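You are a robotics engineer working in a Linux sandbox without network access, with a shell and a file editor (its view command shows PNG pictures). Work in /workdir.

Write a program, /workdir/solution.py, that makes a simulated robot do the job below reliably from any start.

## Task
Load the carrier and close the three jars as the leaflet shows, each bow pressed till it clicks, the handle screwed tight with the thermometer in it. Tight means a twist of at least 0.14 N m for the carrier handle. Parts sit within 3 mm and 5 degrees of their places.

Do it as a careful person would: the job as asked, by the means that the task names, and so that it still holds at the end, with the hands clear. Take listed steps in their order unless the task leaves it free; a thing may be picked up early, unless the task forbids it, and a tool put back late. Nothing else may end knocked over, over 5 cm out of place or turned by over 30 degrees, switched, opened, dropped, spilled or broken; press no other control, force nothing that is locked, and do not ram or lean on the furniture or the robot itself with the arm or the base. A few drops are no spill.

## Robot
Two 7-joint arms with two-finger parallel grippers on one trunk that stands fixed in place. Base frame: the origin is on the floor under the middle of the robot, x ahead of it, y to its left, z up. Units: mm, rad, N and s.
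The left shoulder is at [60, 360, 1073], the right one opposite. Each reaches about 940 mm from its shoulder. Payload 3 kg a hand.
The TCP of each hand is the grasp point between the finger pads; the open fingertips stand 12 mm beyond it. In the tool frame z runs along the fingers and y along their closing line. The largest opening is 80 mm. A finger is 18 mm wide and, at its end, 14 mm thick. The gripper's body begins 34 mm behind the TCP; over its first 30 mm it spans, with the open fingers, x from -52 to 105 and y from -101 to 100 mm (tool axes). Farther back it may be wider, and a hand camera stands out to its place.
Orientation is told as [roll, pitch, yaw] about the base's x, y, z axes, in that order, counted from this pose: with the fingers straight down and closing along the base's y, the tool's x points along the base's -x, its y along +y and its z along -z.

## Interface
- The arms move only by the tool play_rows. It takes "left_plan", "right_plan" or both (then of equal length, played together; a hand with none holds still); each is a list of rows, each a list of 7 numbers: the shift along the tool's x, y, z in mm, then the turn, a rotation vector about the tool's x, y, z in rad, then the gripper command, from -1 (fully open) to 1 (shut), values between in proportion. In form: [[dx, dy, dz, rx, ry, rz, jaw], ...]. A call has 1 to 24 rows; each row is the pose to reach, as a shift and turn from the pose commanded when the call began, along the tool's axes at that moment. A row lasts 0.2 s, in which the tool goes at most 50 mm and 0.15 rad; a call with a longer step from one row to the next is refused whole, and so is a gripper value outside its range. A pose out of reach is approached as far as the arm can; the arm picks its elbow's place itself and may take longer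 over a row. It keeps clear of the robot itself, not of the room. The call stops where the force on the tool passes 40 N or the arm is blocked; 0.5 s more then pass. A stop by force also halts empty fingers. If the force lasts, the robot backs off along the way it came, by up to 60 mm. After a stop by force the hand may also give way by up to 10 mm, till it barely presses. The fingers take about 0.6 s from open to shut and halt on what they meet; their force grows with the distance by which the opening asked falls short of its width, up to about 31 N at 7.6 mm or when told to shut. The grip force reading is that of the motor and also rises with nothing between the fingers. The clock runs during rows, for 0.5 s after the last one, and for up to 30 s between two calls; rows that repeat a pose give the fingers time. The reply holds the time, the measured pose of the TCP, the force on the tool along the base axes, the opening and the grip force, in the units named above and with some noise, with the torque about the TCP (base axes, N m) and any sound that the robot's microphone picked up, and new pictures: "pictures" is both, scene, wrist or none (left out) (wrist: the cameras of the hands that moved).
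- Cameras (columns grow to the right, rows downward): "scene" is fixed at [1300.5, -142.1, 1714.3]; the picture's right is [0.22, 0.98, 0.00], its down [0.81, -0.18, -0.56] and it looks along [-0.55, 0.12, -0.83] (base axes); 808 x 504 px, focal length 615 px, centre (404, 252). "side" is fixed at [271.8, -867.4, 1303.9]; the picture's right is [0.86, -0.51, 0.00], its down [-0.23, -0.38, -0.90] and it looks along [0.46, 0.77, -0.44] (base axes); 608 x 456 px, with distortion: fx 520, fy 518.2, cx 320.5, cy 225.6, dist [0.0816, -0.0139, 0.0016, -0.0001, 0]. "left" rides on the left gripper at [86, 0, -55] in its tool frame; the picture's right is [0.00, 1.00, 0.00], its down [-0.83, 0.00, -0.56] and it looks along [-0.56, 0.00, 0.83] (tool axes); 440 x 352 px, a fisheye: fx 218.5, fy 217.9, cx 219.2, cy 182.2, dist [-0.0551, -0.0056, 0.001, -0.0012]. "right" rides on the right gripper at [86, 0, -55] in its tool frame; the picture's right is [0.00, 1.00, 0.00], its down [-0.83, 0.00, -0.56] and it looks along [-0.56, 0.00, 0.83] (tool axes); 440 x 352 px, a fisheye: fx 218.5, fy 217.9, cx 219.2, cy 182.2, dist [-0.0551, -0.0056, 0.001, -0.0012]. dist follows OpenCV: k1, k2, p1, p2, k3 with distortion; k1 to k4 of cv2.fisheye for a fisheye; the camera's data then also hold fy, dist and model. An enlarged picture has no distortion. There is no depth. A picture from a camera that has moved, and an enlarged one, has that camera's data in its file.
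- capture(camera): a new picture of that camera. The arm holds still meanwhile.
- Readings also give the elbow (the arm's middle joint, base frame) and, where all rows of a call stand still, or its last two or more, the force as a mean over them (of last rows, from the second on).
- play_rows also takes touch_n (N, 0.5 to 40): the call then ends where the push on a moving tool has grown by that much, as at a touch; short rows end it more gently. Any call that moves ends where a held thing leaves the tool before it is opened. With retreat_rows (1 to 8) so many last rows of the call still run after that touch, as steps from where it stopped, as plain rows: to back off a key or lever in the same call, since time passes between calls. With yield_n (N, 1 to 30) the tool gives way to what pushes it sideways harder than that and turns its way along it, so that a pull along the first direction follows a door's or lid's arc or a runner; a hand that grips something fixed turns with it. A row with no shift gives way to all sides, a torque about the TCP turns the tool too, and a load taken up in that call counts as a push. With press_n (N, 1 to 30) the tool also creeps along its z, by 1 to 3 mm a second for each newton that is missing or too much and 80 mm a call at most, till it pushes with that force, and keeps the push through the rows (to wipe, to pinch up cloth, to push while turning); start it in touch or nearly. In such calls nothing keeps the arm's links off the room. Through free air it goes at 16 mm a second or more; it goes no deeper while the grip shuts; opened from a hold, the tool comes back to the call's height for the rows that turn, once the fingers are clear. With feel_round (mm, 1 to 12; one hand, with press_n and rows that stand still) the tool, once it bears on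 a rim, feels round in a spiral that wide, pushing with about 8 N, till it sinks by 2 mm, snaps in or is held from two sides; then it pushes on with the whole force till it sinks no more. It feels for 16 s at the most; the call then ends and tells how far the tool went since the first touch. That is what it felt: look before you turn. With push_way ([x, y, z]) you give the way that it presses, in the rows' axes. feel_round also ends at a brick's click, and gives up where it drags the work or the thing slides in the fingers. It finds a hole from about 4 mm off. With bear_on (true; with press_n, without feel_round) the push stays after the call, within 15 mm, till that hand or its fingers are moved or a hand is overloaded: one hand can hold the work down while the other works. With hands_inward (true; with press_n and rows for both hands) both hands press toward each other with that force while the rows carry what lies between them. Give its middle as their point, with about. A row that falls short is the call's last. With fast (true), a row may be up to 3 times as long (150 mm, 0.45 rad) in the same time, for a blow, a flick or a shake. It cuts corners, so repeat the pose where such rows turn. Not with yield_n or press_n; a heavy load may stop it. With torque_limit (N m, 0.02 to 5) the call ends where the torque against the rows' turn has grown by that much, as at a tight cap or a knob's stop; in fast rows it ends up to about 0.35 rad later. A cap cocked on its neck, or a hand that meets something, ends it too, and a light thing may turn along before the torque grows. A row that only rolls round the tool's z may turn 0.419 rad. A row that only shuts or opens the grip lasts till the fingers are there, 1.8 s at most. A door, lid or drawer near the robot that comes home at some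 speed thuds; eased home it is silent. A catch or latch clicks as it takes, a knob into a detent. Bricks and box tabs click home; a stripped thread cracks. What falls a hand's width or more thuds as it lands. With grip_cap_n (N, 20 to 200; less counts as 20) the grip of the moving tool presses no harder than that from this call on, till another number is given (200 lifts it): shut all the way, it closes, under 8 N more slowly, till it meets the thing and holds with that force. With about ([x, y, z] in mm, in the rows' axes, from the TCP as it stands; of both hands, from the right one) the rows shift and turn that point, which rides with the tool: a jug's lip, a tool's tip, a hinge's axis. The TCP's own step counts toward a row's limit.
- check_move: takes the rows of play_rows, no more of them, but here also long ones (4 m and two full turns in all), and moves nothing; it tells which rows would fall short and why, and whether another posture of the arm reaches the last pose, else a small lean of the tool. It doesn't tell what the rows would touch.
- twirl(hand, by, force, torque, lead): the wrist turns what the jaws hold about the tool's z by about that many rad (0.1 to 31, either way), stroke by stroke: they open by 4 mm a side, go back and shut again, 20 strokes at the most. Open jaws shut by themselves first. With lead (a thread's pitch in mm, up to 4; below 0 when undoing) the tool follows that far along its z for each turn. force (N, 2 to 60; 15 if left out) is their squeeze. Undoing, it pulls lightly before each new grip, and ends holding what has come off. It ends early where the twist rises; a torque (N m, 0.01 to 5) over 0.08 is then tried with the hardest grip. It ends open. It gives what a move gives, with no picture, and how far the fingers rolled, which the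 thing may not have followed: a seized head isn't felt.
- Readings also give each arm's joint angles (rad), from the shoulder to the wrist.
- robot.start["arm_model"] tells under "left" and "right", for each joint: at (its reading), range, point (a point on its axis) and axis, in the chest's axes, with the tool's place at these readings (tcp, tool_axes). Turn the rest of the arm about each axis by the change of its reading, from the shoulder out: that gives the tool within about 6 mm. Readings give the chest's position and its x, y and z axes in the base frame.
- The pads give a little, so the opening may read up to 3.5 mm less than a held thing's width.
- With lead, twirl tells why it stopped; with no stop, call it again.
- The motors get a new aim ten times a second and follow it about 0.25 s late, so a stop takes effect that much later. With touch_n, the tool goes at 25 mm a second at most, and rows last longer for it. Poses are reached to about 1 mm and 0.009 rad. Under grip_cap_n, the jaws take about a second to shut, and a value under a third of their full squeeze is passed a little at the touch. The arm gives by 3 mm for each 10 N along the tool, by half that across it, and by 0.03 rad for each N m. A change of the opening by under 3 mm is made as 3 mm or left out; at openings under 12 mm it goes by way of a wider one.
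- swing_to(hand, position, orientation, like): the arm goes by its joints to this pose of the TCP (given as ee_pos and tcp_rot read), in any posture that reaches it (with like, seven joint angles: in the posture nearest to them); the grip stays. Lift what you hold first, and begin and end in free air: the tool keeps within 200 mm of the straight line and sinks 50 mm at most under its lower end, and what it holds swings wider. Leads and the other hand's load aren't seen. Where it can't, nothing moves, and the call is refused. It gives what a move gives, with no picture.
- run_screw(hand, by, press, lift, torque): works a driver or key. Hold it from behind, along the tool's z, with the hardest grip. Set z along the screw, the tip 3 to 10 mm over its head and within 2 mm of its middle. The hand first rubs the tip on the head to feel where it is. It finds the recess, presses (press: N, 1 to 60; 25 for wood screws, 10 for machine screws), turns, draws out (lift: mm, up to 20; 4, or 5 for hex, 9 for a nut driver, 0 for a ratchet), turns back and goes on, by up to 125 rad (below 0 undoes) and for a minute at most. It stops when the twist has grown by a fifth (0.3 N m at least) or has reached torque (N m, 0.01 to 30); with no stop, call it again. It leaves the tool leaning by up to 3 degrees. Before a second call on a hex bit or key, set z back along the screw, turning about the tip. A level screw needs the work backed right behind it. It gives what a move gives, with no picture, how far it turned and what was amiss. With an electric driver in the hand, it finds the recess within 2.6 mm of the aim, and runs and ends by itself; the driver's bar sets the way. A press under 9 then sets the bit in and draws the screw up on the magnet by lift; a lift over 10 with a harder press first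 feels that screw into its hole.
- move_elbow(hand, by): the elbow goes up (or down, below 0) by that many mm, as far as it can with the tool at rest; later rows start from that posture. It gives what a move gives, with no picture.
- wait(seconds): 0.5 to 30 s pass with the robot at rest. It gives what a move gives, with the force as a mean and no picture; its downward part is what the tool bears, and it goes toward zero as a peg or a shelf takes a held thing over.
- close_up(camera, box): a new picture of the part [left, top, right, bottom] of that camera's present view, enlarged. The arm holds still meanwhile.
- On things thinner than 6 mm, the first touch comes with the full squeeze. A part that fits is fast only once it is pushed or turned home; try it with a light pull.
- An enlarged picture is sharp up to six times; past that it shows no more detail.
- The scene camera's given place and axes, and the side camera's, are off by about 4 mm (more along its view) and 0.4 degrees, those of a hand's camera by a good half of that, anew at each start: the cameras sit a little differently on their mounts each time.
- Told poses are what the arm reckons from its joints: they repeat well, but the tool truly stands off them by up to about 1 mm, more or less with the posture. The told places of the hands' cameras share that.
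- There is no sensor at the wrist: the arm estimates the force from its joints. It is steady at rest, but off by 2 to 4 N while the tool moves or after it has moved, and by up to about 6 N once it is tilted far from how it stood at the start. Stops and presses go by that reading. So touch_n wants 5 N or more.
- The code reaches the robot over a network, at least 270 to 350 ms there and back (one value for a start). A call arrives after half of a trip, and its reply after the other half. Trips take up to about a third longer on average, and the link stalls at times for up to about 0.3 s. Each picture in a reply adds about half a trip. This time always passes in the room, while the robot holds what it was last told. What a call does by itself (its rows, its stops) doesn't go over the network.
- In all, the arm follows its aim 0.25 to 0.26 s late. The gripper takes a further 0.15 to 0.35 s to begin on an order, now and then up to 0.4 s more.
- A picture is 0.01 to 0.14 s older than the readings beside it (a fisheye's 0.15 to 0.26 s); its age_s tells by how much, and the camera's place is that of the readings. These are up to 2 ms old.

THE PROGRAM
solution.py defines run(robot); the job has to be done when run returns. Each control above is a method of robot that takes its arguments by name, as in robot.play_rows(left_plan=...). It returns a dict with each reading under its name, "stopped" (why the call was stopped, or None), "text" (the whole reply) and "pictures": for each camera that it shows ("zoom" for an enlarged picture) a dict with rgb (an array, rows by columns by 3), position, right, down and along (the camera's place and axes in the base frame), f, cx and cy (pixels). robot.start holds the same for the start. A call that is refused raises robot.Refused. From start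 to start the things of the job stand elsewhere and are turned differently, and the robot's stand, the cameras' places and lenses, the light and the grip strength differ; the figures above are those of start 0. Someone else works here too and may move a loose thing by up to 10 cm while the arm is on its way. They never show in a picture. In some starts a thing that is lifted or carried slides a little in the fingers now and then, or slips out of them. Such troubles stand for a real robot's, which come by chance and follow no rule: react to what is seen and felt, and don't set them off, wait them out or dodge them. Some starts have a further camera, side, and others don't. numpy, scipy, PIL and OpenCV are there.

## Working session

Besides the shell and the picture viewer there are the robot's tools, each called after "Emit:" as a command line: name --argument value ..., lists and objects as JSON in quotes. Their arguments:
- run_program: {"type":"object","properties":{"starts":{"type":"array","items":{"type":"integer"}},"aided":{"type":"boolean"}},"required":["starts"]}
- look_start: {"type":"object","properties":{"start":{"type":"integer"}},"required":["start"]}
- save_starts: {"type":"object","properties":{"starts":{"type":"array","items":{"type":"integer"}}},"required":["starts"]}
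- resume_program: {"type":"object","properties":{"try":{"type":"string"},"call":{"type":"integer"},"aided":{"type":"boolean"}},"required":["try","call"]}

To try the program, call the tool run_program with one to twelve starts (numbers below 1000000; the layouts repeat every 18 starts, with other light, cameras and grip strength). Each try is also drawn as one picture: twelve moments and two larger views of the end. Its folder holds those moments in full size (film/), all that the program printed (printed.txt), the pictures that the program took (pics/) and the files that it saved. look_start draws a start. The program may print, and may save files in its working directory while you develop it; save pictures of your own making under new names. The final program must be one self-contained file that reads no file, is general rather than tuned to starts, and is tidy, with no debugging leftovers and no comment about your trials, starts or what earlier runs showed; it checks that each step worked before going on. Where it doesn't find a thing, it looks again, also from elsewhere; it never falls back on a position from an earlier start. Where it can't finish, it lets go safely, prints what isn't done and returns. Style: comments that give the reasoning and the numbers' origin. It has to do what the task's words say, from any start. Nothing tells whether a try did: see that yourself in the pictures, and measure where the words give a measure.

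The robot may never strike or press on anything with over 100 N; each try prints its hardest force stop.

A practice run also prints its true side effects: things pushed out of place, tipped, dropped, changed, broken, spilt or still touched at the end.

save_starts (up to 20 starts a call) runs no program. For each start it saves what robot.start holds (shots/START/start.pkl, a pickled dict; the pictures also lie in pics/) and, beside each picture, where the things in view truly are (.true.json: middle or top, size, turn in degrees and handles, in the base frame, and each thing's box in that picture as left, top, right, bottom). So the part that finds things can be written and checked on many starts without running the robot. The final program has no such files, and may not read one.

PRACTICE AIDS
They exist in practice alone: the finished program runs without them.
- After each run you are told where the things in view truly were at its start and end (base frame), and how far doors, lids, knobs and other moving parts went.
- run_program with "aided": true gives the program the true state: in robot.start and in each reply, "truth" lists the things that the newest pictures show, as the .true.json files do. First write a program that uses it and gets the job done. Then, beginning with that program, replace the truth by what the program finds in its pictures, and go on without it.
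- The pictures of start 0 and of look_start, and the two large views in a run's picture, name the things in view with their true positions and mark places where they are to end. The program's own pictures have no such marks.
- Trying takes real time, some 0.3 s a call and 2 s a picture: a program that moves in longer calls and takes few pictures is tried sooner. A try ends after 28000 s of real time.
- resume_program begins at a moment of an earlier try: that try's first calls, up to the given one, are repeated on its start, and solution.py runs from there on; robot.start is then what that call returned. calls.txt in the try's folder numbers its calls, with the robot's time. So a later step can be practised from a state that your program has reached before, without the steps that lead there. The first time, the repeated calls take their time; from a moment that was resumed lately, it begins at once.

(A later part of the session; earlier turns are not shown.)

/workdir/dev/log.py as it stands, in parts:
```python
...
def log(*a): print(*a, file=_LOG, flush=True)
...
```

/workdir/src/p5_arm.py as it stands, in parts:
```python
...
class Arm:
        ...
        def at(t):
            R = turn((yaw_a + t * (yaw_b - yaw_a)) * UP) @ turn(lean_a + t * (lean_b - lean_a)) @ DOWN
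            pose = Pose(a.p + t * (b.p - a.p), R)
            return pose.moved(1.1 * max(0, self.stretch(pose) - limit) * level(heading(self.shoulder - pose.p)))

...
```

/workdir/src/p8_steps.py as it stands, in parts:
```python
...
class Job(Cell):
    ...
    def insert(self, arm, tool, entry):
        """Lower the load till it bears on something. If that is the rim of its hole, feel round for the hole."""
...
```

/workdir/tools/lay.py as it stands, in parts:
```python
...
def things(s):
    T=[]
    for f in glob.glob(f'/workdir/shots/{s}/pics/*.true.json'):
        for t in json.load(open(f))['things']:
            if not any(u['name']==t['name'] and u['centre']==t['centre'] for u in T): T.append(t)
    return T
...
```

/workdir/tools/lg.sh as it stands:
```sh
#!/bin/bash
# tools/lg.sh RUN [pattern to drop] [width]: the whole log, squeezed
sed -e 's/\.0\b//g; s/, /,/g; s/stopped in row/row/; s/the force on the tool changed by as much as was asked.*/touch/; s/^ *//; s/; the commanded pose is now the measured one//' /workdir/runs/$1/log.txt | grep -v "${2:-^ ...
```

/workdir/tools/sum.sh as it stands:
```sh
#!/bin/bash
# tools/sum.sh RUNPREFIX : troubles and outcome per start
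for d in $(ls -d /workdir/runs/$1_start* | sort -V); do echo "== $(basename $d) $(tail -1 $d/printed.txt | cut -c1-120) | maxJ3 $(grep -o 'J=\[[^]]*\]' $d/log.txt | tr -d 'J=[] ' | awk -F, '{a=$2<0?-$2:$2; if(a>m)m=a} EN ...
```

```bash
cd /workdir; tools/lg.sh 031_start17 "^c[0-9]" 230 | head -60; cat tools/vis.py; cat tools/lay.py | head -40
```

```text
explore 
find_parts ,,,,,,,carrier
things leaflet@[1069,-77,860] carrier@[786,-71,752]
calibrate right
v009 carrier loose=[5,5,4,1,1,3] m=0.94/1 at=[790.3,-76.7,752.7] d=[4.6,-5.8,0.8] rot=[0,-0.2,0.1] 5.6s
v010 carrier loose=[5,5,4,1,1,3] m=0.84/1 at=[790.4,-71.9,752.9] d=[4.7,-1,1] rot=[0.2,-0.1,-0] 4.7s
v011 carrier loose=[5,5,4,1,1,3] m=0.95/1 at=[785.5,-72,752.5] d=[-0.3,-1.1,0.5] rot=[0.1,0.2,0] 4.5s
lens [2.6,-1,-0] [0.14,0.13,0.03]
calibrate left
v012 carrier loose=[5,5,4,1,1,3] m=0.88/1 at=[788.8,-73.3,751.9] d=[0.9,1,-0.1] rot=[-0.1,-0.2,0.3] 4.2s
v013 carrier loose=[5,5,4,1,1,3] m=0.95/1 at=[788.5,-74.2,751.7] d=[0.5,0.1,-0.3] rot=[-0.5,0.2,0.2] 4.4s
v014 carrier loose=[5,5,4,1,1,3] m=0.87/1 at=[787.9,-73.9,751.8] d=[-0.1,0.4,-0.2] rot=[-0.1,0.5,0.3] 5.0s
lens [0.1,1,-0.4] [0.32,-0.17,0.07]
find_parts ,,,,,,,
things carrier@[788,-74,752] leaflet@[1074,-77,860] board@[729,-300,765] ring@[866,148,758] ring@[641,-242,759] ring@[821,-249,759] jar@[677,136,779] jar@[725,319,779] jar@[748,-232,779] handle@[652,-312,763] lid@[718,233,747] lid
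fetch_carrier carrier@[788,-74,752]
pick lid@[626,-118,747],bow@[640,36,747]
v015 lid loose=[4,4,0.5,0,0,0] m=0.81/1 at=[625.8,-117.2,747.3] d=[-0.2,0.5,0.4] rot=[0,-0,-0] 0.2s
v016 lid loose=[2,2,0.5,0,0,0] m=0.66/1 at=[625.9,-117.4,747.6] d=[0.1,-0.2,0.3] rot=[0,0,0] 0.1s
GOT lid@[626,-117,748] right role=0 spot=[0,0,4] lean=0 w=55.6 in tool [0.6,0,9.5]
lane [[788,-74,740],[680,-30,740]]
put_aside right
fetch_carrier carrier@[788,-74,752]
pick bow@[640,36,747]
v017 bow loose=[4,0.5,4,0,4,0] m=0.94/1 at=[639.1,37.3,746] d=[-0.5,1.7,-0.5] rot=[0,0,-0.1] 0.3s
v018 bow loose=[2,0.5,2,0,2,0] m=0.91/1 at=[639.6,37.7,746.1] d=[0.5,0.4,0.1] rot=[0,-0,-0.1] 0.1s
GOT bow@[639,38,746] right role=1 spot=[0,0,-11] lean=0 w=62.8 in tool [-0.5,-0,7.9]
lane [[788,-74,740],[680,-30,740]]
put_aside right
fetch_carrier carrier@[788,-74,752]
pick carrier@[788,-74,752] 
v019 carrier loose=[4,4,0.5,0,0,4] m=0.93/1 at=[788.2,-74.2,752] d=[0,-0.6,0] rot=[0,-0,-0.2] 0.3s
v020 carrier loose=[2,2,0.5,0,0,2] m=0.81/1 at=[787.8,-74.1,752.1] d=[-0.4,0.1,0] rot=[-0,-0,0.2] 0.2s
GOT carrier@[788,-75,752] right role=2 spot=[31,56,16] lean=0 w=4.2 in tool [0,0,9]
v021 carrier loose=[3,3,0.7,0,0,2] m=0.96/1 at=[682.4,-31.7,752.2] d=[1.6,-1.4,0.2] rot=[0,-0,-4.5] 0.2s
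lane [[788,-74,740],[680,-30,740]]
pick jar@[677,136,779],jar@[725,319,779],jar@[748,-232,779]
v022 jar loose=[4,4,0.5,0,0,0] m=0.83/1 at=[725.4,319,778.2] d=[0.1,0,-0.3] rot=[0,-0,-0] 0.1s
v023 jar loose=[2,2,0.5,0,0,0] m=0.72/1 at=[725.4,318.9,778.1] d=[0.1,-0.1,-0.1] rot=[-0,0,0] 0.1s
GOT jar@[725,319,778] left role=0 spot=[0,0,50] lean=0 w=57.2 in tool [-0.4,-0,7.3]
put_on left jar
v024 carrier loose=[3,3,0.7,0,0,2] m=0.83/1 at=[682.3,-31.4,751.9] d=[-0.1,0.3,-0.2] rot=[-0,-0,-0] 0.2s
sight_held left jar@[651,-80,828]
v025 jar loose=[2,1,2,1.5,2.5,0] m=0.66/1 at=[652,-78.5,827.5] d=[0.8,1,-0.9] rot=[-0.3,0.1,-0] 0.2s
v025 jar loose=[5,2.5,5,3.8,6.3,0] m=0.66/1 at=[652,-78.5,827.5] d=[0.8,1,-0.9] rot=[-0.3,0.1,-0] 0.6s
insert left  
check left jar@[651,-78,783] 
v026 jar loose=[1.5,1.5,1,1,1,0] m=0.82/1 at=[651.1,-78.9,783] d=[-0.2,-0.8,-0.5] rot=[-0,0,-0] 0.2s
v027 carrier loose=[3,3,0.7,0,0,2] m=0.85/1 at=[682.3,-31.3,751.7] d=[0,0.1,-0.2] rot=[-0,-0,-0] 0.2s
pick jar@[677,136,779],jar@[748,-232,779]
v028 jar loose=[4,4,0.5,0,0,0] m=0.82/1 at=[676.1,136.2,778.2] d=[-0.4,-0.1,-0.3] rot=[0,0,-0] 0.2s
v029 jar loose=[2,2,0.5,0,0,0] m=0.67/1 at=[676.3,136.1,778] d=[0.3,-0.1,-0.2] rot=[-0,0,0] 0.1s
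GOT jar@[676,136,778] left role=0 spot=[0,0,50] lean=0 w=58.2 in tool [-0.6,0,7.2]
put_on left jar
v030 carrier loose=[3,3,0.7,0,0,2] m=0.90/1 at=[682.7,-31.2,751.9] d=[0.4,0.1,0.1] rot=[-0,0,-0] 0.2s
sight_held left jar@[738,-35,827]
v031 jar loose=[2,1,2,1.5,2.5,0] m=0.64/1 at=[737.9,-34.2,827.2] d=[0.3,0.4,-0.2] rot=[-0,0.3,0] 0.2s
v031 jar loose=[5,2.5,5,3.8,6.3,0] m=0.65/1 at=[737.9,-34.1,827.2] d=[0.3,0.5,-0.2] rot=[0,0.4,0] 0.6s
insert left  
check left jar@[739,-35,783] 
import sys,json,glob,os
_src=''.join(open(f).read() for f in sorted(glob.glob('/workdir/src/p[1-8]_*.py')))
exec(compile(_src,'src','exec'))
def load(n,fix=None):
    k=json.load(open(n+'.json')); k['rgb']=cv2.imread(n+'.png')[:,:,::-1].copy()
    R=np.stack([k['right'],k['down'],k['along']],1); U,_,V=np.linalg.svd(R)
    cam=Pose(k['position'],U@V)
    if fix is not None: cam=cam@fix
    v=View(k,cam); v.k=k; v.name=n; return v
def draw(v,items,S=2,screens=()):
    im=cv2.resize(v.k['rgb'][:,:,::-1],None,fx=S,fy=S,interpolation=cv2.INTER_CUBIC).copy()
    for sh,pose in items:
        P,T=outline(v,sh,pose,screens)
        for p in (v.project(P)+.5)*S-.5:
            if abs(p).max()<5000: cv2.circle(im,(int(p[0]*8),int(p[1]*8)),7,(255,0,0),-1,cv2.LINE_AA,3)
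    return im
def sheet(ims,cols,out='/tmp/m.png'):
    while len(ims)%cols: ims=ims+[ims[0]*0]
    cv2.imwrite(out,np.vstack([np.hstack(ims[i:i+cols]) for i in range(0,len(ims),cols)]))
def rz(deg): return turn(UP*deg*DEG)
np.set_printoptions(precision=2,suppress=True,linewidth=170)
def grid(*ticks): return np.stack(np.meshgrid(*ticks,indexing='ij'),-1).reshape(-1,len(ticks))
def find3(v,sh,g,loose,r=6,dz=5,step=1.,screens=()):
    G=grid(np.arange(-r,r+.1,step),np.arange(-r,r+.1,step),np.arange(-dz,dz+.1,step))+g.p
    sc=rough_scores(v,sh,g.R,G,step*.7,screens); return refine(v,sh,g,loose,Pose(G[sc.argmax()],g.R),step*1.2,screens)
def resp(v,P,T,cap=12):
    uv=v.project(P); n=v.normals(P,T); ok=v.inside(uv)
    g=cv2.remap(v.gradient,uv[None].astype(np.float32),None,cv2.INTER_LINEAR)[0]
    a=g[:,0]*(n[:,0]**2-n[:,1]**2)+g[:,1]*2*n[:,0]*n[:,1]
    e=np.sign(a)*np.sqrt(np.abs(a))/v.grain
    return np.sign(e)*np.log1p(np.abs(e)/3)*ok
def peaks(S,axes,n=12,size=5):
    from scipy.ndimage import maximum_filter
    idx=np.argwhere(S==maximum_filter(S,size)); idx=idx[np.argsort(-S[tuple(idx.T)])][:n]
    return [(*[round(float(a[i]),2) for a,i in zip(axes,k)],round(float(S[tuple(k)]),2)) for k in idx]
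def hough(fits,rs,zs,n=12):
    S=np.zeros((len(rs),len(zs))); a=np.linspace(0,2*np.pi,60,endpoint=False); U=np.stack([np.cos(a),np.sin(a),0*a],1); Tn=np.stack([-U[:,1],U[:,0],0*a],1)
    for v,pose in fits:
        for i,r in enumerate(rs):
            P=(r*U[None]+zs[:,None,None]*UP).reshape(-1,3); T=np.tile(Tn,(len(zs),1))
            S[i]+=resp(v,pose(P),T@pose.R.T).reshape(len(zs),-1).mean(1)/len(fits)
    return S,peaks(S,(rs,zs),n)
def cross_m(v): return np.array([[0,-v[2],v[1]],[v[2],0,-v[0]],[-v[1],v[0],0]])
def calib(obs,zs=.5):
    A=[];b=[]
    def add(row,val,s): A.append(np.atleast_2d(row)/s); b.append(np.atleast_1d(val)/s)
    for cam,pose in obs:
        v=cam.local(pose.p)
        add(np.hstack([-cam.R,cam.R@cross_m(v),np.eye(3)]),pose.p,.4)
        add(np.hstack([np.zeros((2,3)),-cam.R[:2],np.zeros((2,3))]),shortest_turn(UP,pose.R[:,2])[:2],.2*DEG)
    add(np.eye(9)[:3],np.zeros(3),3); add(np.eye(9)[3:6],np.zeros(3),.25*DEG); add(np.eye(9)[8],740,zs)
    A=np.vstack(A);b=np.concatenate(b); x=np.linalg.lstsq(A,b,rcond=None)[0]
    return Pose(x[:3],turn(x[3:6])),x[6:],(A@x-b)[:5*len(obs)].reshape(-1,5)*[.4,.4,.4,.2,.2]
def fixes(d,verbose=False):
    C=[t for t in json.load(open(d+'/all.json')) if t['name']=='jar carrier'][0]; out={}
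    for h in ('left','right'):
        obs=[]
        for f in sorted(glob.glob(d+f'/car_{h[0]}*.png')):
            v=load(f[:-4]); g=Pose([*C['centre'][:2],740],rz(C['yaw']))
            F=find3(v,CARRIER,g,[10,10,10,2,2,3],7,7); obs.append((v.camera,F.pose))
            if verbose>1: print('   %.2f'%F.match,F.pose.p-g.p,turn_of(F.pose.R@g.R.T)/DEG)
        fx,P,res=calib(obs); out[h]=fx
        if verbose:
            f2,P2,res2=calib(obs,50); f3,P3,_=calib(obs[0:3:2])
            print(d[-6:],h,fx.p,turn_of(fx.R)/DEG,'P',P-g.p,'rms',np.sqrt((res**2).mean(0)),'| free z',P2-g.p,'| two views',f3.p-fx.p)
    return out
def profile(v,pose,r,z0,z1,k=12):
    e=pose.local(v.eye); side=level(heading(e)+np.pi/2)
    rr,zz=np.meshgrid(np.arange(-r,r,1/k),np.arange(z1,z0,-1/k))
    uv=v.project(pose(rr[...,None]*side+zz[...,None]*UP)).astype(np.float32)
    im=cv2.remap(v.k['rgb'][:,:,::-1].copy(),uv,None,cv2.INTER_CUBIC)
    for a in range(-int(r)//5*5,int(r),5):
        for b in range(int(z0)//5*5,int(z1)+1,5): cv2.circle(im,(int((a+r)*k),int((z1-b)*k)),2 if a%10==0 and b%10==0 else 1,(255,0,0) if a else (0,0,255),-1)
    for b in range(int(z0)//10*10,int(z1)+1,10): cv2.putText(im,str(b),(2,int((z1-b)*k)+4),0,.45,(0,255,255))
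    return im
def ortho(v,pose,hx,hy,k=3,g=10):
    xx,yy=np.meshgrid(np.arange(-hx,hx,1/k),np.arange(hy,-hy,-1/k))
    uv=v.project(pose(np.stack([xx,yy,0*xx],-1))).astype(np.float32)
    im=cv2.remap(v.k['rgb'][:,:,::-1].copy(),uv,None,cv2.INTER_CUBIC)
    for a in range(-int(hx)//g*g,int(hx),g):
        for b in range(-int(hy)//g*g,int(hy),g): cv2.circle(im,(int((a+hx)*k),int((hy-b)*k)),2 if a%(5*g)==0 and b%(5*g)==0 else 1,(255,0,0) if a or b else (0,0,255),-1)
    return im
import pickle
def FXload(): return {s:{h:Pose(*f) for h,f in d.items()} for s,d in pickle.load(open('/tmp/fx.pkl','rb')).items()}
def truth_pose(t):
    n=t['name'].split()[-1]; c=np.array(t['centre'],float); c0=np.array([c[0],c[1],t['foot_top_z'][0]])
    d=level((t['yaw']-90)*DEG)*np.sin(t['tilt']*DEG)+UP*np.cos(t['tilt']*DEG)
    if n=='bow':
        if t['tilt']<45: return BOW,Pose(c+4.7*UP,rz(t['yaw']))
        return BOW,Pose(c+4.7*d,np.column_stack([np.cross(UP,d),UP,d]))
    if n in('handle','thermometer'):
        return {'handle':HANDLE,'thermometer':THERMOMETER}[n],Pose(c-d*t['size'][2]/2,turn(shortest_turn(UP,d)))
    sh={'carrier':CARRIER,'apricots':JAR,'ring':RING,'lid':LID,'board':BOARD}.get(n)
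    return sh,Pose(c0,rz(t['yaw']))
import json,glob,numpy as np
def things(s):
    T=[]
    for f in glob.glob(f'/workdir/shots/{s}/pics/*.true.json'):
        for t in json.load(open(f))['things']:
            if not any(u['name']==t['name'] and u['centre']==t['centre'] for u in T): T.append(t)
    return T
if __name__=='__main__':
    SH={'L':np.array([60,360.]),'R':np.array([60,-360.])}
    for s in range(18):
        T=things(s); out=[]
        c=[t for t in T if t['name']=='jar carrier'][0]
        for n,k in (('small jar','J'),('glass lid','L'),('spring','B'),('rubber','R'),('carrier handle','H'),('dial','T')):
            out.append(k+':'+','.join('%d%s'%min((np.linalg.norm(np.array(t['centre'][:2])-SH[h]),h) for h in SH) for t in T if t['name'].startswith(n)))
        lf=[t for t in T if 'leaf' in t['name']]
        print(s,c['centre'][:2],' '.join(out),[(t['centre'],t['size'],t['yaw'],t['tilt']) for t in lf],set(t['name'] for t in T)-{'jar carrier','small jar of apricots','rubber ring','glass lid','dial thermometer','spring bow','carrier handle','draining board','leaflet'})
```

```bash
cd /workdir; python3 tools/fit.py 4 031_start17/v001 031_start17/v002 031_start17/v003 031_start17/v004 031_start17/v005 031_start17/v006 031_start17/v007 031_start17/v008; python3 - <<'E'
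import sys; sys.path.insert(0,'/workdir/tools'); import lay
for t in lay.things(17): print(t['name'],t['centre'],t['yaw'],t['tilt'])
E
grep -m3 "things" runs/031_start17/log.txt
```

```text
jar carrier [789.0, -76.0, 751.0] -89.0 0
small jar of apricots [726.0, 317.0, 778.0] -79.0 0
rubber ring [642.0, -243.0, 758.0] -92.0 0
glass lid [626.0, -119.0, 746.0] -103.0 0
small jar of apricots [677.0, 134.0, 778.0] 101.0 0
rubber ring [732.0, -246.0, 758.0] -92.0 0
glass lid [718.0, 231.0, 746.0] -82.0 0
small jar of apricots [864.0, 147.0, 778.0] -167.0 0
rubber ring [822.0, -250.0, 758.0] -92.0 0
glass lid [845.0, 248.0, 746.0] 59.0 0
dial thermometer [930.0, -410.0, 761.0] 160.0 90
spring bow [805.0, 451.0, 746.0] 100.0 90
spring bow [640.0, 36.0, 746.0] 169.0 90
spring bow [571.0, 283.0, 746.0] 172.0 90
carrier handle [654.0, -312.0, 762.0] -120.0 88
draining board [730.0, -301.0, 765.0] -92.0 0
  things leaflet@[1069.0, -77.0, 860.0] carrier@[786.0, -71.0, 752.0]
  things carrier@[788.0, -74.0, 752.0] leaflet@[1074.0, -77.0, 860.0] board@[729.0, -300.0, 765.0] ring@[866.0, 148.0, 758.0] ring@[641.0, -242.0, 759.0] ring@[821.0, -249.0, 759.0] jar@[677.0, 136.0, 779.0] jar@[725.0, 319.0, 779.0] jar@[748.0, -232.0, 779.0] handle@[652.0, -312.0, 763.0] lid@[718.0, 233.0, 747.0] lid@[845.0, 249.0, 747.0] lid@[626.0, -118.0, 747.0] bow@[570.0, 287.0, 747.0] bow@[640.0, 36.0, 747.0] bow@[805.0, 453.0, 746.0] thermometer@[930.0, -407.0, 761.0]
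  things carrier@[683.0, -31.0, 752.0] leaflet@[1074.0, -77.0, 860.0] board@[729.0, -300.0, 765.0] ring@[866.0, 148.0, 758.0] ring@[641.0, -242.0, 759.0] ring@[821.0, -249.0, 759.0] handle@[652.0, -312.0, 763.0] lid@[718.0, 233.0, 747.0] lid@[845.0, 249.0, 747.0] lid@[621.0, -540.0, 748.0] bow@[570.0, 287.0, 747.0] bow@[780.0, -540.0, 747.0] bow@[805.0, 453.0, 746.0] thermometer@[930.0, -407.0, 761.0] jar@[734.0, -244.0, 779.0]
```

View /tmp/m.png

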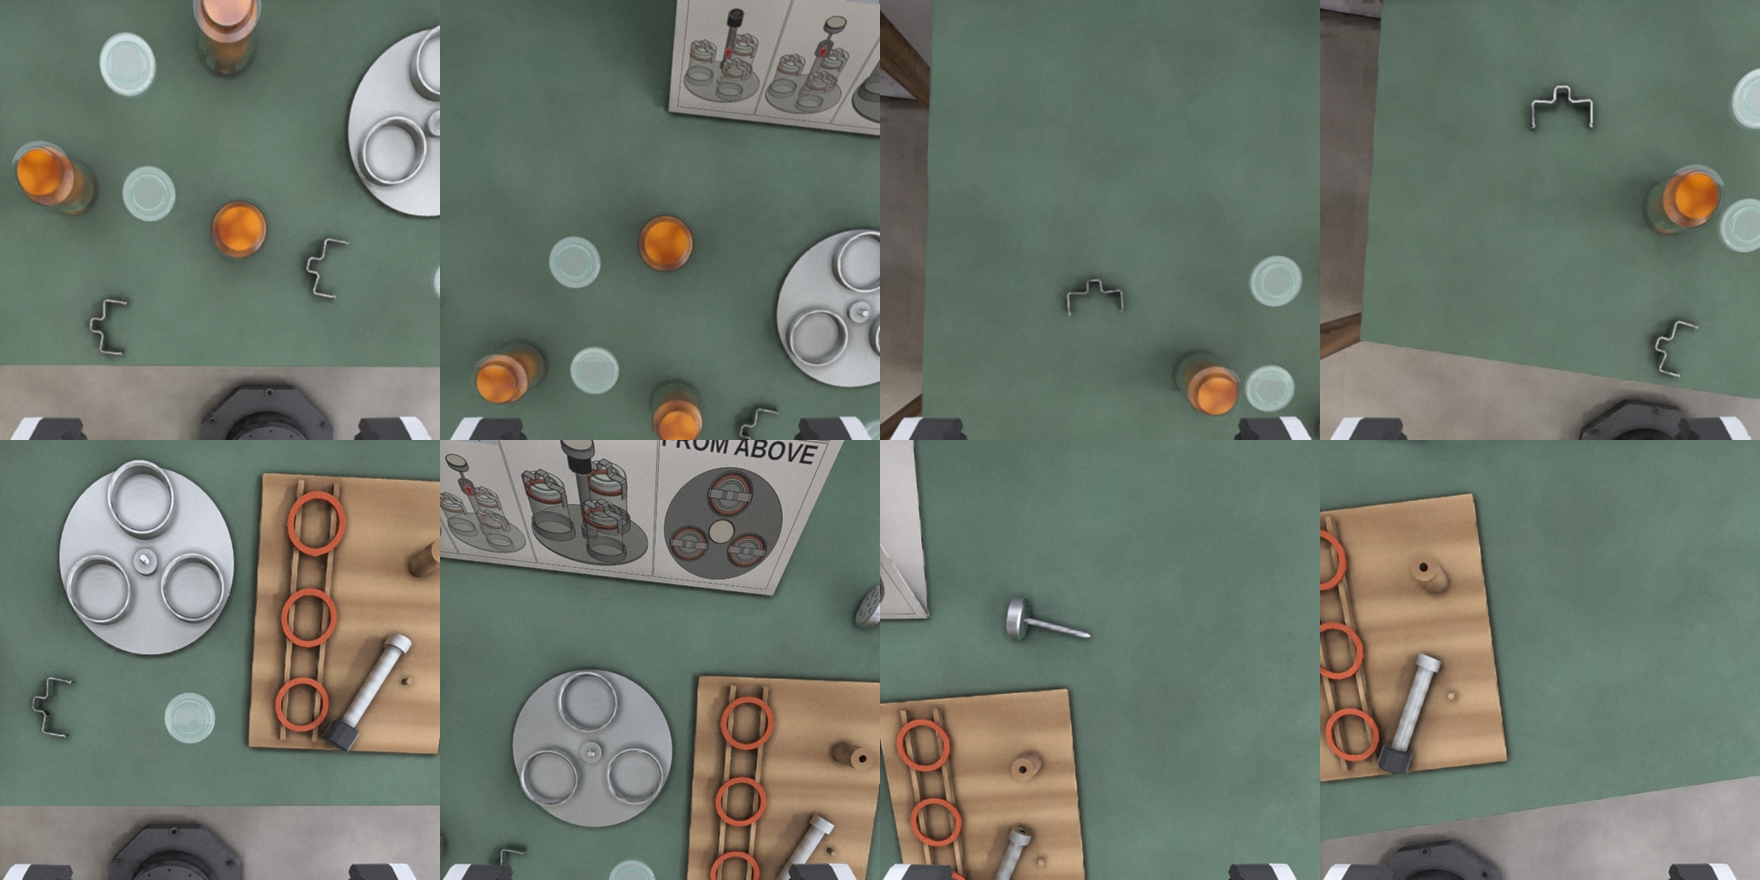

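```bash
cd /workdir; tools/sum.sh 031 40 | grep -v slipped | uniq -f6 | head -50; echo; n=$(grep -n "^TROUBLE" runs/031_start0/log.txt | grep -v slipped | head -1 | cut -d: -f1); sed -n "$((n-32)),$((n+22))p" runs/031_start0/log.txt | sed -e 's/\.0\b//g; s/, /,/g; s/^ *//' | cut -c1-150
```

```text
== 031_start0 not done: bow, handle, thermometer | maxJ3 2.3
in pick after c93: the jar isn't between the fingers
in pick after c513: the right hand missed the bow
in pick after c540: the bow isn't between the fingers
in pick after c636: the right hand missed the bow
in pick after c644: the bow isn't between the fingers
== 031_start1 done | maxJ3 2.1
in pick after c151: the jar isn't between the fingers
== 031_start3 done | maxJ3 1.4
== 031_start4 not done: jar, ring, ring, ring, lid, lid, lid, bow, bow, bow, handle, thermometer | maxJ3 2.3
in pick after c40: the lid isn't between the fingers
in check after c398: the jar doesn't sit right
in pick after c464: the jar isn't between the fingers
== 031_start5 done | maxJ3 1.4
in pick after c99: the jar isn't between the fingers
in check after c261: the ring doesn't sit right
in pick after c328: the lid isn't between the fingers
in pick after c337: the left hand met something over the lid
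in pick after c345: stopped in row 1 (left hand): the force on the tool passed its limit at 43 N (the readings are from after the stop); the c
in recover after c346: stopped in row 1 (left hand): the force on the tool passed its limit at 41 N (the readings are from after the stop); th
== 031_start7 not done: ring, lid, lid, lid, bow, bow, bow, handle, thermometer | maxJ3 2.5
== 031_start9 done | maxJ3 1.3
== 031_start10 not done: thermometer | maxJ3 2.4
in make_room after c545: there is no way to take the bow
== 031_start13 done | maxJ3 1.3
in pick after c47: the carrier isn't between the fingers
== 031_start17 not done: jar, ring, ring, ring, lid, lid, lid, bow, bow, bow, handle, thermometer | maxJ3 0.7
in pick after c158: the jar isn't between the fingers

pick jar@[747,104,778],jar@[813,251,778]
c70 t=196 l 6  p=[746,103.8,897.4] r=[-0,-0,-90] F=[0.1,-0.2,0] Tz=0.1 w=76.2 J=[0.8,0.3,-1.1]  
v024 jar loose=[4,4,0.5,0,0,0] m=0.83/1 at=[746.4,103.9,778.7] d=[-0.6,-0,0.2] rot=[-0,0,-0] 0.1s
c72 t=198 l 2  p=[746.2,104.3,841.2] r=[0,0,-90] F=[1.4,-0.7,0.9] Tz=0.01 w=76.2 J=[0.9,0.3,-1.1]  
c73 t=200 l 4 {'touch_n': 8} p=[746,104,810] r=[-0,0,-90] F=[-0.6,0.7,0.7] Tz=-0.15 w=76.2 J=[0.9,0.2,-1.1]  
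c74 t=202 l 4 {'touch_n': 8} p=[745.9,104.5,797.7] r=[-0,0,-90] F=[0.3,0.3,0.3] Tz=-0.04 w=76.2 J=[0.9,0.2,-1.1]  
v025 jar loose=[2,2,0.5,0,0,0] m=0.76/1 at=[746.7,104.2,778.8] d=[0.4,0.3,0] rot=[-0,0,-0] 0.1s
c76 t=204 l 1  p=[745.7,104.3,797.8] r=[0,0,-90] F=[-0.1,0.4,0.4] Tz=-0.08 w=57.5 J=[0.9,0.2,-1.1]  
GOT jar@[746,104,779] left role=0 spot=[0,0,50] lean=0 w=57.5 in tool [-0.1,0,7]
put_on left jar
c77 t=207 l 11  p=[728.7,-40.5,846.6] r=[0,0,-76] F=[0.4,0.5,-1.6] Tz=-0.14 w=57.5 J=[1,0.2,-0.7]  
v026 carrier loose=[3,3,0.7,0,0,2] m=0.90/1 at=[673,-39.6,752.7] d=[0,0.4,0.2] rot=[-0,0,-0] 0.2s
sight_held left jar@[729,-41,828]
v027 jar loose=[2,1,2,1.5,2.5,0] m=0.61/1 at=[730,-40.1,827.1] d=[1.2,0.4,-0.5] rot=[0.1,0.8,0] 0.2s
v027 jar loose=[5,2.5,5,3.8,6.2,0] m=0.59/1 at=[729.9,-40,827] d=[1.1,0.5,-0.5] rot=[0.2,0.9,0] 0.6s
c80 t=211 l 1  p=[727.7,-40.3,846.5] r=[1,0,-76] F=[0.9,0.1,-2.3] Tz=-0.09 w=57.5 J=[1,0.2,-0.7]  
c81 t=212 l 2 {'touch_n': 8} p=[727.4,-40.6,826.5] r=[1,-0,-76] F=[1.6,0.4,-0.7] Tz=-0.01 w=57.5 J=[1.1,0.2,-0.7]  
c82 t=213 l 1  p=[727.4,-40.9,822.9] r=[1,-0,-76] F=[0.7,0.2,-1.4] Tz=0.15 w=57.5 J=[1.1,0.2,-0.7]  
insert left  
c83 t=217 l 13 {'touch_n': 6} p=[727.7,-40.7,803.1] r=[1,-0,-76] F=[0.7,-0.7,-1.2] Tz=0.1 w=57.5 J=[1.1,0.2,-0.7] STOP stopped in row 13 (left hand): 
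c84 t=218 l 1  p=[727.8,-40.7,803.3] r=[1,-0,-76] F=[0.7,-0.5,0.5] Tz=0.01 w=76.4 J=[1.1,0.2,-0.7]  
check left jar@[729,-40,784] 
c85 t=220 l 4  p=[727,-40.8,862.9] r=[1,-0,-76] F=[0.9,-1.1,1.1] Tz=-0.04 w=76.4 J=[1,0.2,-0.7]  
v028 jar loose=[1.5,1.5,1,1,1,0] m=0.82/1 at=[729.9,-40.8,783.7] d=[0.9,-0.4,-0.6] rot=[0,0.1,-0] 0.1s
v029 carrier loose=[3,3,0.7,0,0,2] m=0.92/1 at=[673.1,-39.7,752.5] d=[0,-0.1,-0.2] rot=[-0,0,0] 0.2s
pick jar@[813,251,778]
c88 t=224 l 8  p=[814.8,250.5,897.3] r=[-0,-0,-75] F=[0.9,-1.6,-0.1] Tz=-0.01 w=76.4 J=[0.9,0.2,-1.1]  
v030 jar loose=[4,4,0.5,0,0,0] m=0.90/1 at=[813.5,251.3,778.6] d=[0.1,0.4,0.1] rot=[-0,0,-0] 0.1s
c90 t=226 l 2  p=[814.4,251.3,840.7] r=[0,-0,-75] F=[-0.2,0.1,0.2] Tz=-0.04 w=76.4 J=[1,0.2,-1.1]  
c91 t=228 l 4 {'touch_n': 8} p=[814,251.3,809.2] r=[0,-0,-75] F=[0.9,-0.6,0] Tz=-0.09 w=76.4 J=[1,0.2,-1.1]  
c92 t=230 l 4 {'touch_n': 8} p=[813.9,251.3,796.9] r=[0,-0,-75] F=[0,-0.6,1.4] Tz=-0.02 w=76.4 J=[1,0.2,-1.1]  
v031 jar loose=[2,2,0.5,0,0,0] m=0.14/1 at=[809.7,248.4,778.8] d=[-3.8,-2.9,0.2] rot=[0,-0,-0] 0.1s
TROUBLE in pick after c93: the jar isn't between the fingers
recover 
c94 t=232 l 2  p=[814.1,251,839.7] r=[0,-0,-75] F=[0.4,0.1,0.4] Tz=-0.07 w=76.4 J=[1,0.2,-1.1]  
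lose jar@[814,251,779]
c95 t=237 l 20  p=[767.5,250.8,994.3] r=[-0,20,-163] F=[1.1,-0.7,0.3] Tz=0.09 w=76.4 J=[0.5,0.4,-2.3]  
c96 t=238 l 3  p=[757.9,250.2,994.9] r=[-0,24,180] F=[0.4,-0.1,0.9] Tz=-0.08 w=76.4 J=[0.4,0.5,-2.6]  
find_parts  jar
things carrier@[673,-40,753] leaflet@[1059,-104,860] board@[754,-305,765] ring@[664,-248,759] ring@[844,-252,759] ring@[754,-250,759] handle@[876,-470
pick jar@[872,312,778]
c98 t=241 l 4  p=[854.7,307,895.5] r=[0,10,-165] F=[0.3,-0.1,0.8] Tz=-0.08 w=76.4 J=[1,0.4,-2.6]  
v033 jar loose=[4,4,0.5,0,0,0] m=0.88/1 at=[872.2,312.5,778.7] d=[-0.1,0.1,0.3] rot=[0,0,0] 0.1s
c100 t=243 l 2  p=[871.2,312.3,841.3] r=[-0,10,-165] F=[0.7,-1.2,0.7] Tz=-0.01 w=76.4 J=[1.1,0.3,-2.6]  
c101 t=245 l 4 {'touch_n': 8} p=[871,312.6,809.3] r=[-0,10,-165] F=[1.2,-1,0.2] Tz=0.06 w=76.4 J=[1.2,0.3,-2.6]  
c102 t=247 l 4 {'touch_n': 8} p=[871.5,312.7,797.4] r=[-0,10,-165] F=[-0.3,-1.4,0.5] Tz=0.1 w=76.4 J=[1.2,0.3,-2.6]  
v034 jar loose=[2,2,0.5,0,0,0] m=0.81/1 at=[871.9,312.7,778.7] d=[-0.3,0.2,-0] rot=[0,-0,-0] 0.1s
c104 t=250 l 1  p=[871.4,312.8,797.4] r=[0,10,-165] F=[-1.1,-1.2,0.9] Tz=0.08 w=58 J=[1.2,0.3,-2.6]  
GOT jar@[872,313,779] left role=0 spot=[0,0,50] lean=10 w=58 in tool [-0.7,0,6.7]
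put_on left jar
c105 t=255 l 20  p=[645.9,9.6,846.3] r=[0,10,-151] F=[0.5,0.2,-2] Tz=0.04 w=58 J=[0.7,0.3,-1.7]  
c106 t=256 l 1  p=[645.8,9.5,846.1] r=[-0,10,-151] F=[0.1,-0.1,-2.6] Tz=0.07 w=58 J=[0.7,0.3,-1.7]  
v035 carrier loose=[3,3,0.7,0,0,2] m=0.91/1 at=[673.1,-39.9,752.2] d=[0,-0.2,-0.4] rot=[0,-0,-0] 0.2s
sight_held left jar@[646,10,827]
v036 jar loose=[2.3,1,2.3,1.7,2.5,0] m=0.80/1 at=[646.5,9.3,827] d=[0.3,-0.4,-0.3] rot=[0,-0.1,-0] 0.3s
```

```bash
cd /workdir; cat > tools/at.sh <<'E'
#!/bin/bash
# tools/at.sh RUN CALL [before] [after] [width] [c]: the log around a call; with c also the calls
f=/workdir/runs/$1/log.txt; n=$(grep -n "^ *c$2 \|after c$2:" $f | head -1 | cut -d: -f1)
drop='^c[0-9]\|^things\|^find_parts\|^recover\|^sight_held\|^lane'; [ -n "$6" ] && drop='^things\|^find_parts'
sq() { sed -e 's/\.0\b//g; s/, /,/g; s/stopped in row/row/; s/the force on the tool changed by as much as was asked.*/touch/; s/^ *//; s/ [0-9.]*s$//; s/ Tz=[^ ]*//; s/ J=[^ ]*//; s/ t=[0-9]*//; s/loose=//' | grep -v "$drop" | cut -c1-${1:-130}; }
head -$n $f | sq $5 | tail -${3:-10}; tail -n +$((n+1)) $f | sq $5 | head -${4:-5}
E
chmod +x tools/at.sh; tools/at.sh 031_start0 513 14 22; echo; tools/at.sh 031_start4 398 12 22
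```

```text
v126 bow [4,4,0.5,0,0,4] m=0.44/1 at=[767.4,-328.8,763.4] d=[-1.3,2.8,1.6] rot=[-0,0.7,-1.3]
v126 bow [4,4,4,6,6,6] m=0.52/1 at=[767.3,-329,763.5] d=[-1.4,2.6,1.8] rot=[-0.6,0.3,-1.9]
v126 bow [4,4,0.5,0,0,4] m=0.50/0.8 at=[767.2,-328.5,770] d=[-0,0.5,0.3] rot=[-0,0.1,-0.3]
v126 bow [4,4,0.5,0,0,4] m=0.52/1 at=[767.2,-329.2,761.6] d=[-0.1,-0.2,-0.1] rot=[-0,0.2,-0.3]
v127 bow [2,2,0.5,0,0,2] m=0.21/1 at=[767.2,-328.9,761.8] d=[0,0.3,0.2] rot=[-0,0.1,-0.2]
TROUBLE in pick after c500: the bow isn't between the fingers
lose bow@[767,-329,762]
pick bow@[773,-318,762]
v129 bow [4,4,0.5,0,0,4] m=0.43/1 at=[768,-318.3,769.5] d=[-4.8,-0.7,-0.3] rot=[-0,0.5,-0.9]
v129 bow [4,4,0.5,0,0,4] m=0.46/1 at=[768.1,-314.5,763.5] d=[-4.7,3.1,1.8] rot=[-0,0.2,-0.4]
v129 bow [4,4,4,6,6,6] m=0.68/1 at=[768,-317.3,761.5] d=[-4.9,0.3,-0.2] rot=[0.3,-0.9,-2.1]
v129 bow [4,4,0.5,0,0,4] m=0.56/1 at=[767.8,-317,770] d=[-0.1,0.3,0.2] rot=[0,-0.2,0.4]
v129 bow [4,4,0.5,0,0,4] m=0.61/1 at=[767.9,-316.9,762] d=[-0.1,0.4,0.2] rot=[0,-0.2,0.4]
v130 bow [2,2,0.5,0,0,2] m=0.39/1 at=[766.7,-316.8,762.1] d=[-1.2,0.1,0] rot=[0,-1.4,2.6]
TROUBLE in pick after c513: the right hand missed the bow
pick bow@[768,-317,762]
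v131 bow [4,4,0.5,0,0,4] m=0.46/1 at=[767.9,-316.5,770] d=[0.1,0.4,0.2] rot=[0,-0.4,0.7]
v131 bow [4,4,0.5,0,0,4] m=0.44/1 at=[767.8,-316.6,762] d=[-0.1,0.4,0.2] rot=[0,-1.3,2.4]
v131 bow [4,4,4,6,6,6] m=0.68/1 at=[768.1,-319.1,763.9] d=[0.2,-2.2,1.9] rot=[-2.4,-2.2,-0.5]
v131 bow [4,4,0.5,0,0,4] m=0.47/0.9 at=[767.9,-320.1,769.3] d=[-0.2,-0.9,-0.5] rot=[0,-0.4,0.8]
v131 bow [4,4,0.5,0,0,4] m=0.50/1 at=[768.6,-319.6,761.6] d=[0.5,-0.4,-0.2] rot=[0,-0.9,1.6]
v132 bow [2,2,0.5,0,0,2] m=0.52/1 at=[768.2,-319.1,763.9] d=[0.2,0,-0] rot=[-0.1,-0.8,1.5]
TROUBLE in pick after c522: the right hand missed the bow
pick bow@[768,-319,764]
v133 bow [4,4,0.5,0,0,4] m=0.34/1 at=[767.4,-319.3,769.7] d=[-0.9,-0.2,-0.1] rot=[-0,0.5,-1]
v133 bow [4,4,0.5,0,0,4] m=0.42/1 at=[767.6,-329.3,756.1] d=[-0.7,-10.2,-5.7] rot=[-0,0.5,-0.8]
v133 bow [4,4,4,6,6,6] m=0.38/1 at=[765.1,-326.4,754.5] d=[-3.1,-7.3,-9.5] rot=[2.1,4.2,-6]
v133 bow [4,4,0.5,0,0,4] m=0.54/1 at=[766.8,-332.4,758.5] d=[1.7,-6,-3.3] rot=[-0.1,-1.2,2.2]
v133 bow [4,4,0.5,0,0,4] m=0.49/1 at=[776.2,-294,761.8] d=[-0.1,-0,0] rot=[-0,0.2,0.3]
v134 bow [2,2,0.5,0,0,2] m=0.36/1 at=[766.4,-332.4,758.4] d=[-0.3,-0,-0] rot=[-0,-0.1,0.2]
TROUBLE in pick after c532: the right hand missed the bow
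pick bow@[767,-332,758]
v135 bow [4,4,0.5,0,0,4] m=0.49/1 at=[769.1,-331.9,762.1] d=[2.3,0.5,0.3] rot=[-0.1,-2.7,4.9]
v135 bow [4,4,4,6,6,6] m=0.46/1 at=[766.4,-332.7,758.5] d=[-0.4,-0.3,-0] rot=[0.5,0,-1]
v135 bow [4,4,0.5,0,0,4] m=0.52/1 at=[769.1,-332.4,762] d=[2.7,0.3,0.3] rot=[-0.1,-3,5.5]
v136 bow [2,2,0.5,0,0,2] m=0.51/1 at=[765.6,-332.3,762] d=[-3.4,0.1,-0] rot=[-0,-0.9,1.6]

hand_over left
v133 jar [2,3,3,2.5,1.5,0] m=0.35/1 at=[680.1,246.8,882.9] d=[-0.4,-1.9,-0.4] rot=[-2.3,0.3,0.3]
v133 jar [5,7.5,7.5,6.2,3.8,0] m=0.41/1 at=[680,242.7,882.2] d=[-0.4,-6,-1.2] rot=[-5.8,0.1,0]
put_on right jar
v134 carrier [3,3,0.7,0,0,2] m=0.79/1 at=[690.1,7.7,752.4] d=[0.4,-2.2,0.4] rot=[-0,-0,2.6]
v135 jar [2,1,2,1.5,2.5,0] m=0.31/1 at=[670.2,62,828.8] d=[0,-0.7,2.4] rot=[-2.2,0.3,-0]
v135 jar [5,2.5,5,3.8,6.2,0] m=0.33/1 at=[670.3,60.9,825.3] d=[0.1,-1.8,-1.2] rot=[-8,1.3,-0]
insert right  
check right jar@[672,59,790] 
v136 jar [1.5,1.5,1,1,1,0] m=0.26/1 at=[670.6,58.9,784.2] d=[2.9,-0.2,0.4] rot=[0.2,1,-0]
v136 jar [4,4,4,6,6,0] m=0.38/1 at=[671.3,54.4,793] d=[3.5,-4.7,9.2] rot=[0,0.2,0]
TROUBLE in check after c398: the jar doesn't sit right
visit jar@[668,59,784]
v137 jar [4,4,0.5,0,0,0] m=0.16/1 at=[677,51.2,778.7] d=[9.2,-7.9,0.2] rot=[0,0,-0]
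v137 jar [4,4,4,6,6,0] m=0.36/1 at=[668.2,60.9,789.8] d=[0.5,1.8,5.9] rot=[13.4,7.3,0]
v137 jar [4,4,0.5,0,0,0] m=0.27/1 at=[660.8,62.7,798.7] d=[-7.4,1.8,-0.1] rot=[0,-0,-0]
lose jar@[668,59,784]
pick jar@[617,-224,768]
v149 jar [4,0.5,4,0,4,0] m=0.12/1 at=[618.9,-229.8,778.2] d=[1.8,-6.3,-0.2] rot=[0,-0,0.3]
v149 jar [4,0.5,4,0,4,0] m=0.12/1 at=[609.1,-227,768.9] d=[-8,-3.4,0.5] rot=[0,-0,0.2]
v149 jar [4,4,4,6,6,0] m=0.07/1 at=[614.3,-227.8,770.2] d=[-2.8,-4.3,1.7] rot=[0,0.1,0.4]
v149 jar [4,0.5,4,0,4,0] m=0.11/1 at=[616.9,-229.2,776.3] d=[2.6,-1.4,-0.2] rot=[0,-0,0.1]
v149 jar [4,0.5,4,0,4,0] m=0.12/1 at=[609,-227,768.8] d=[-5.3,0.8,0.3] rot=[0,-0,0.3]
lose jar@[617,-224,768]
pick jar@[605,-333,777]
v161 jar [4,0.5,4,0,4,0] m=0.15/1 at=[611.7,-323,776.2] d=[6.2,10.4,-0.3] rot=[0.1,-0,2.9]
v161 jar [4,0.5,4,0,4,0] m=0.18/1 at=[604.2,-321.6,768.7] d=[-1.2,11.8,0.2] rot=[0,-0,0.7]
v161 jar [4,4,4,6,6,0] m=0.18/1 at=[609.2,-322,773.9] d=[3.7,11.3,-2.7] rot=[-0,-0.3,0.9]
v161 jar [4,0.5,4,0,4,0] m=0.17/1 at=[612.8,-322.3,777.5] d=[3.6,-0.3,-0.2] rot=[0,-0,0]
v161 jar [4,0.5,4,0,4,0] m=0.18/1 at=[604.4,-321.6,768.9] d=[-4.8,0.5,0.3] rot=[-0,0,-0.1]
v161 jar [4,0.5,4,0,4,0] m=0.47/0.7 at=[642.2,-318.2,768.5] d=[0.5,-0,-0] rot=[-0,-0,-0]
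v162 jar [2,0.5,2,0,2,0] m=0.04/1 at=[647.4,-320.8,768.6] d=[5.2,-2.7,0.1] rot=[0,0.1,2.3]
TROUBLE in pick after c464: the jar isn't between the fingers
lose jar@[642,-318,769]
```

```bash
cd /workdir; RAW=1 python3 tools/fit.py 4 031_start0/v126 031_start0/v131 031_start4/v133 031_start4/v135 031_start4/v137 031_start4/v132; python3 - <<'E'
import cv2; im=cv2.imread('/tmp/m.png'); cv2.imwrite('/tmp/m.png',cv2.resize(im,None,fx=.8,fy=.8,interpolation=cv2.INTER_AREA))
E
grep -n "DROP" runs/031_start0/log.txt | tail -3; grep -n "DROP\|GOT" runs/031_start4/log.txt | tail -8
```

```text
508:DROP bow from [813.0, 374.0, 746.0] row 2
528:DROP bow from [858.0, 357.0, 746.0] row 2
567:DROP bow from [798.0, 360.0, 746.0] row 3
84:  GOT carrier@[776.0, 32.0, 752.0] right role=2 spot=[26.8, 71.5, 16.0] lean=0 w=4.4 in tool [0.1, 0.0, 8.8]
100:  GOT jar@[684.0, 424.0, 778.0] left role=0 spot=[0.0, 0.0, 50.0] lean=0 w=56.5 in tool [-0.3, 0.0, 7.3]
127:  GOT jar@[676.0, 219.0, 778.0] left role=0 spot=[0.0, 0.0, 50.0] lean=0 w=55.2 in tool [0.2, -0.0, 6.5]
129:DROP jar from [676.0, 219.0, 778.0] row 2
148:  GOT jar@[700.0, 208.0, 778.0] left role=0 spot=[0.0, 0.0, 50.0] lean=0 w=56.8 in tool [-0.6, 0.0, 7.3]
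173:  GOT jar@[794.0, 199.0, 778.0] left role=0 spot=[0.0, 0.0, 50.0] lean=0 w=55.4 in tool [-1.0, 0.0, 6.2]
175:DROP jar from [794.0, 199.0, 778.0] row 7
612:  GOT jar@[742.0, 147.0, 769.0] left role=1 spot=[0.0, 0.0, 26.0] lean=3 w=55.1 in tool [-0.1, 0.0, 3.3]
```

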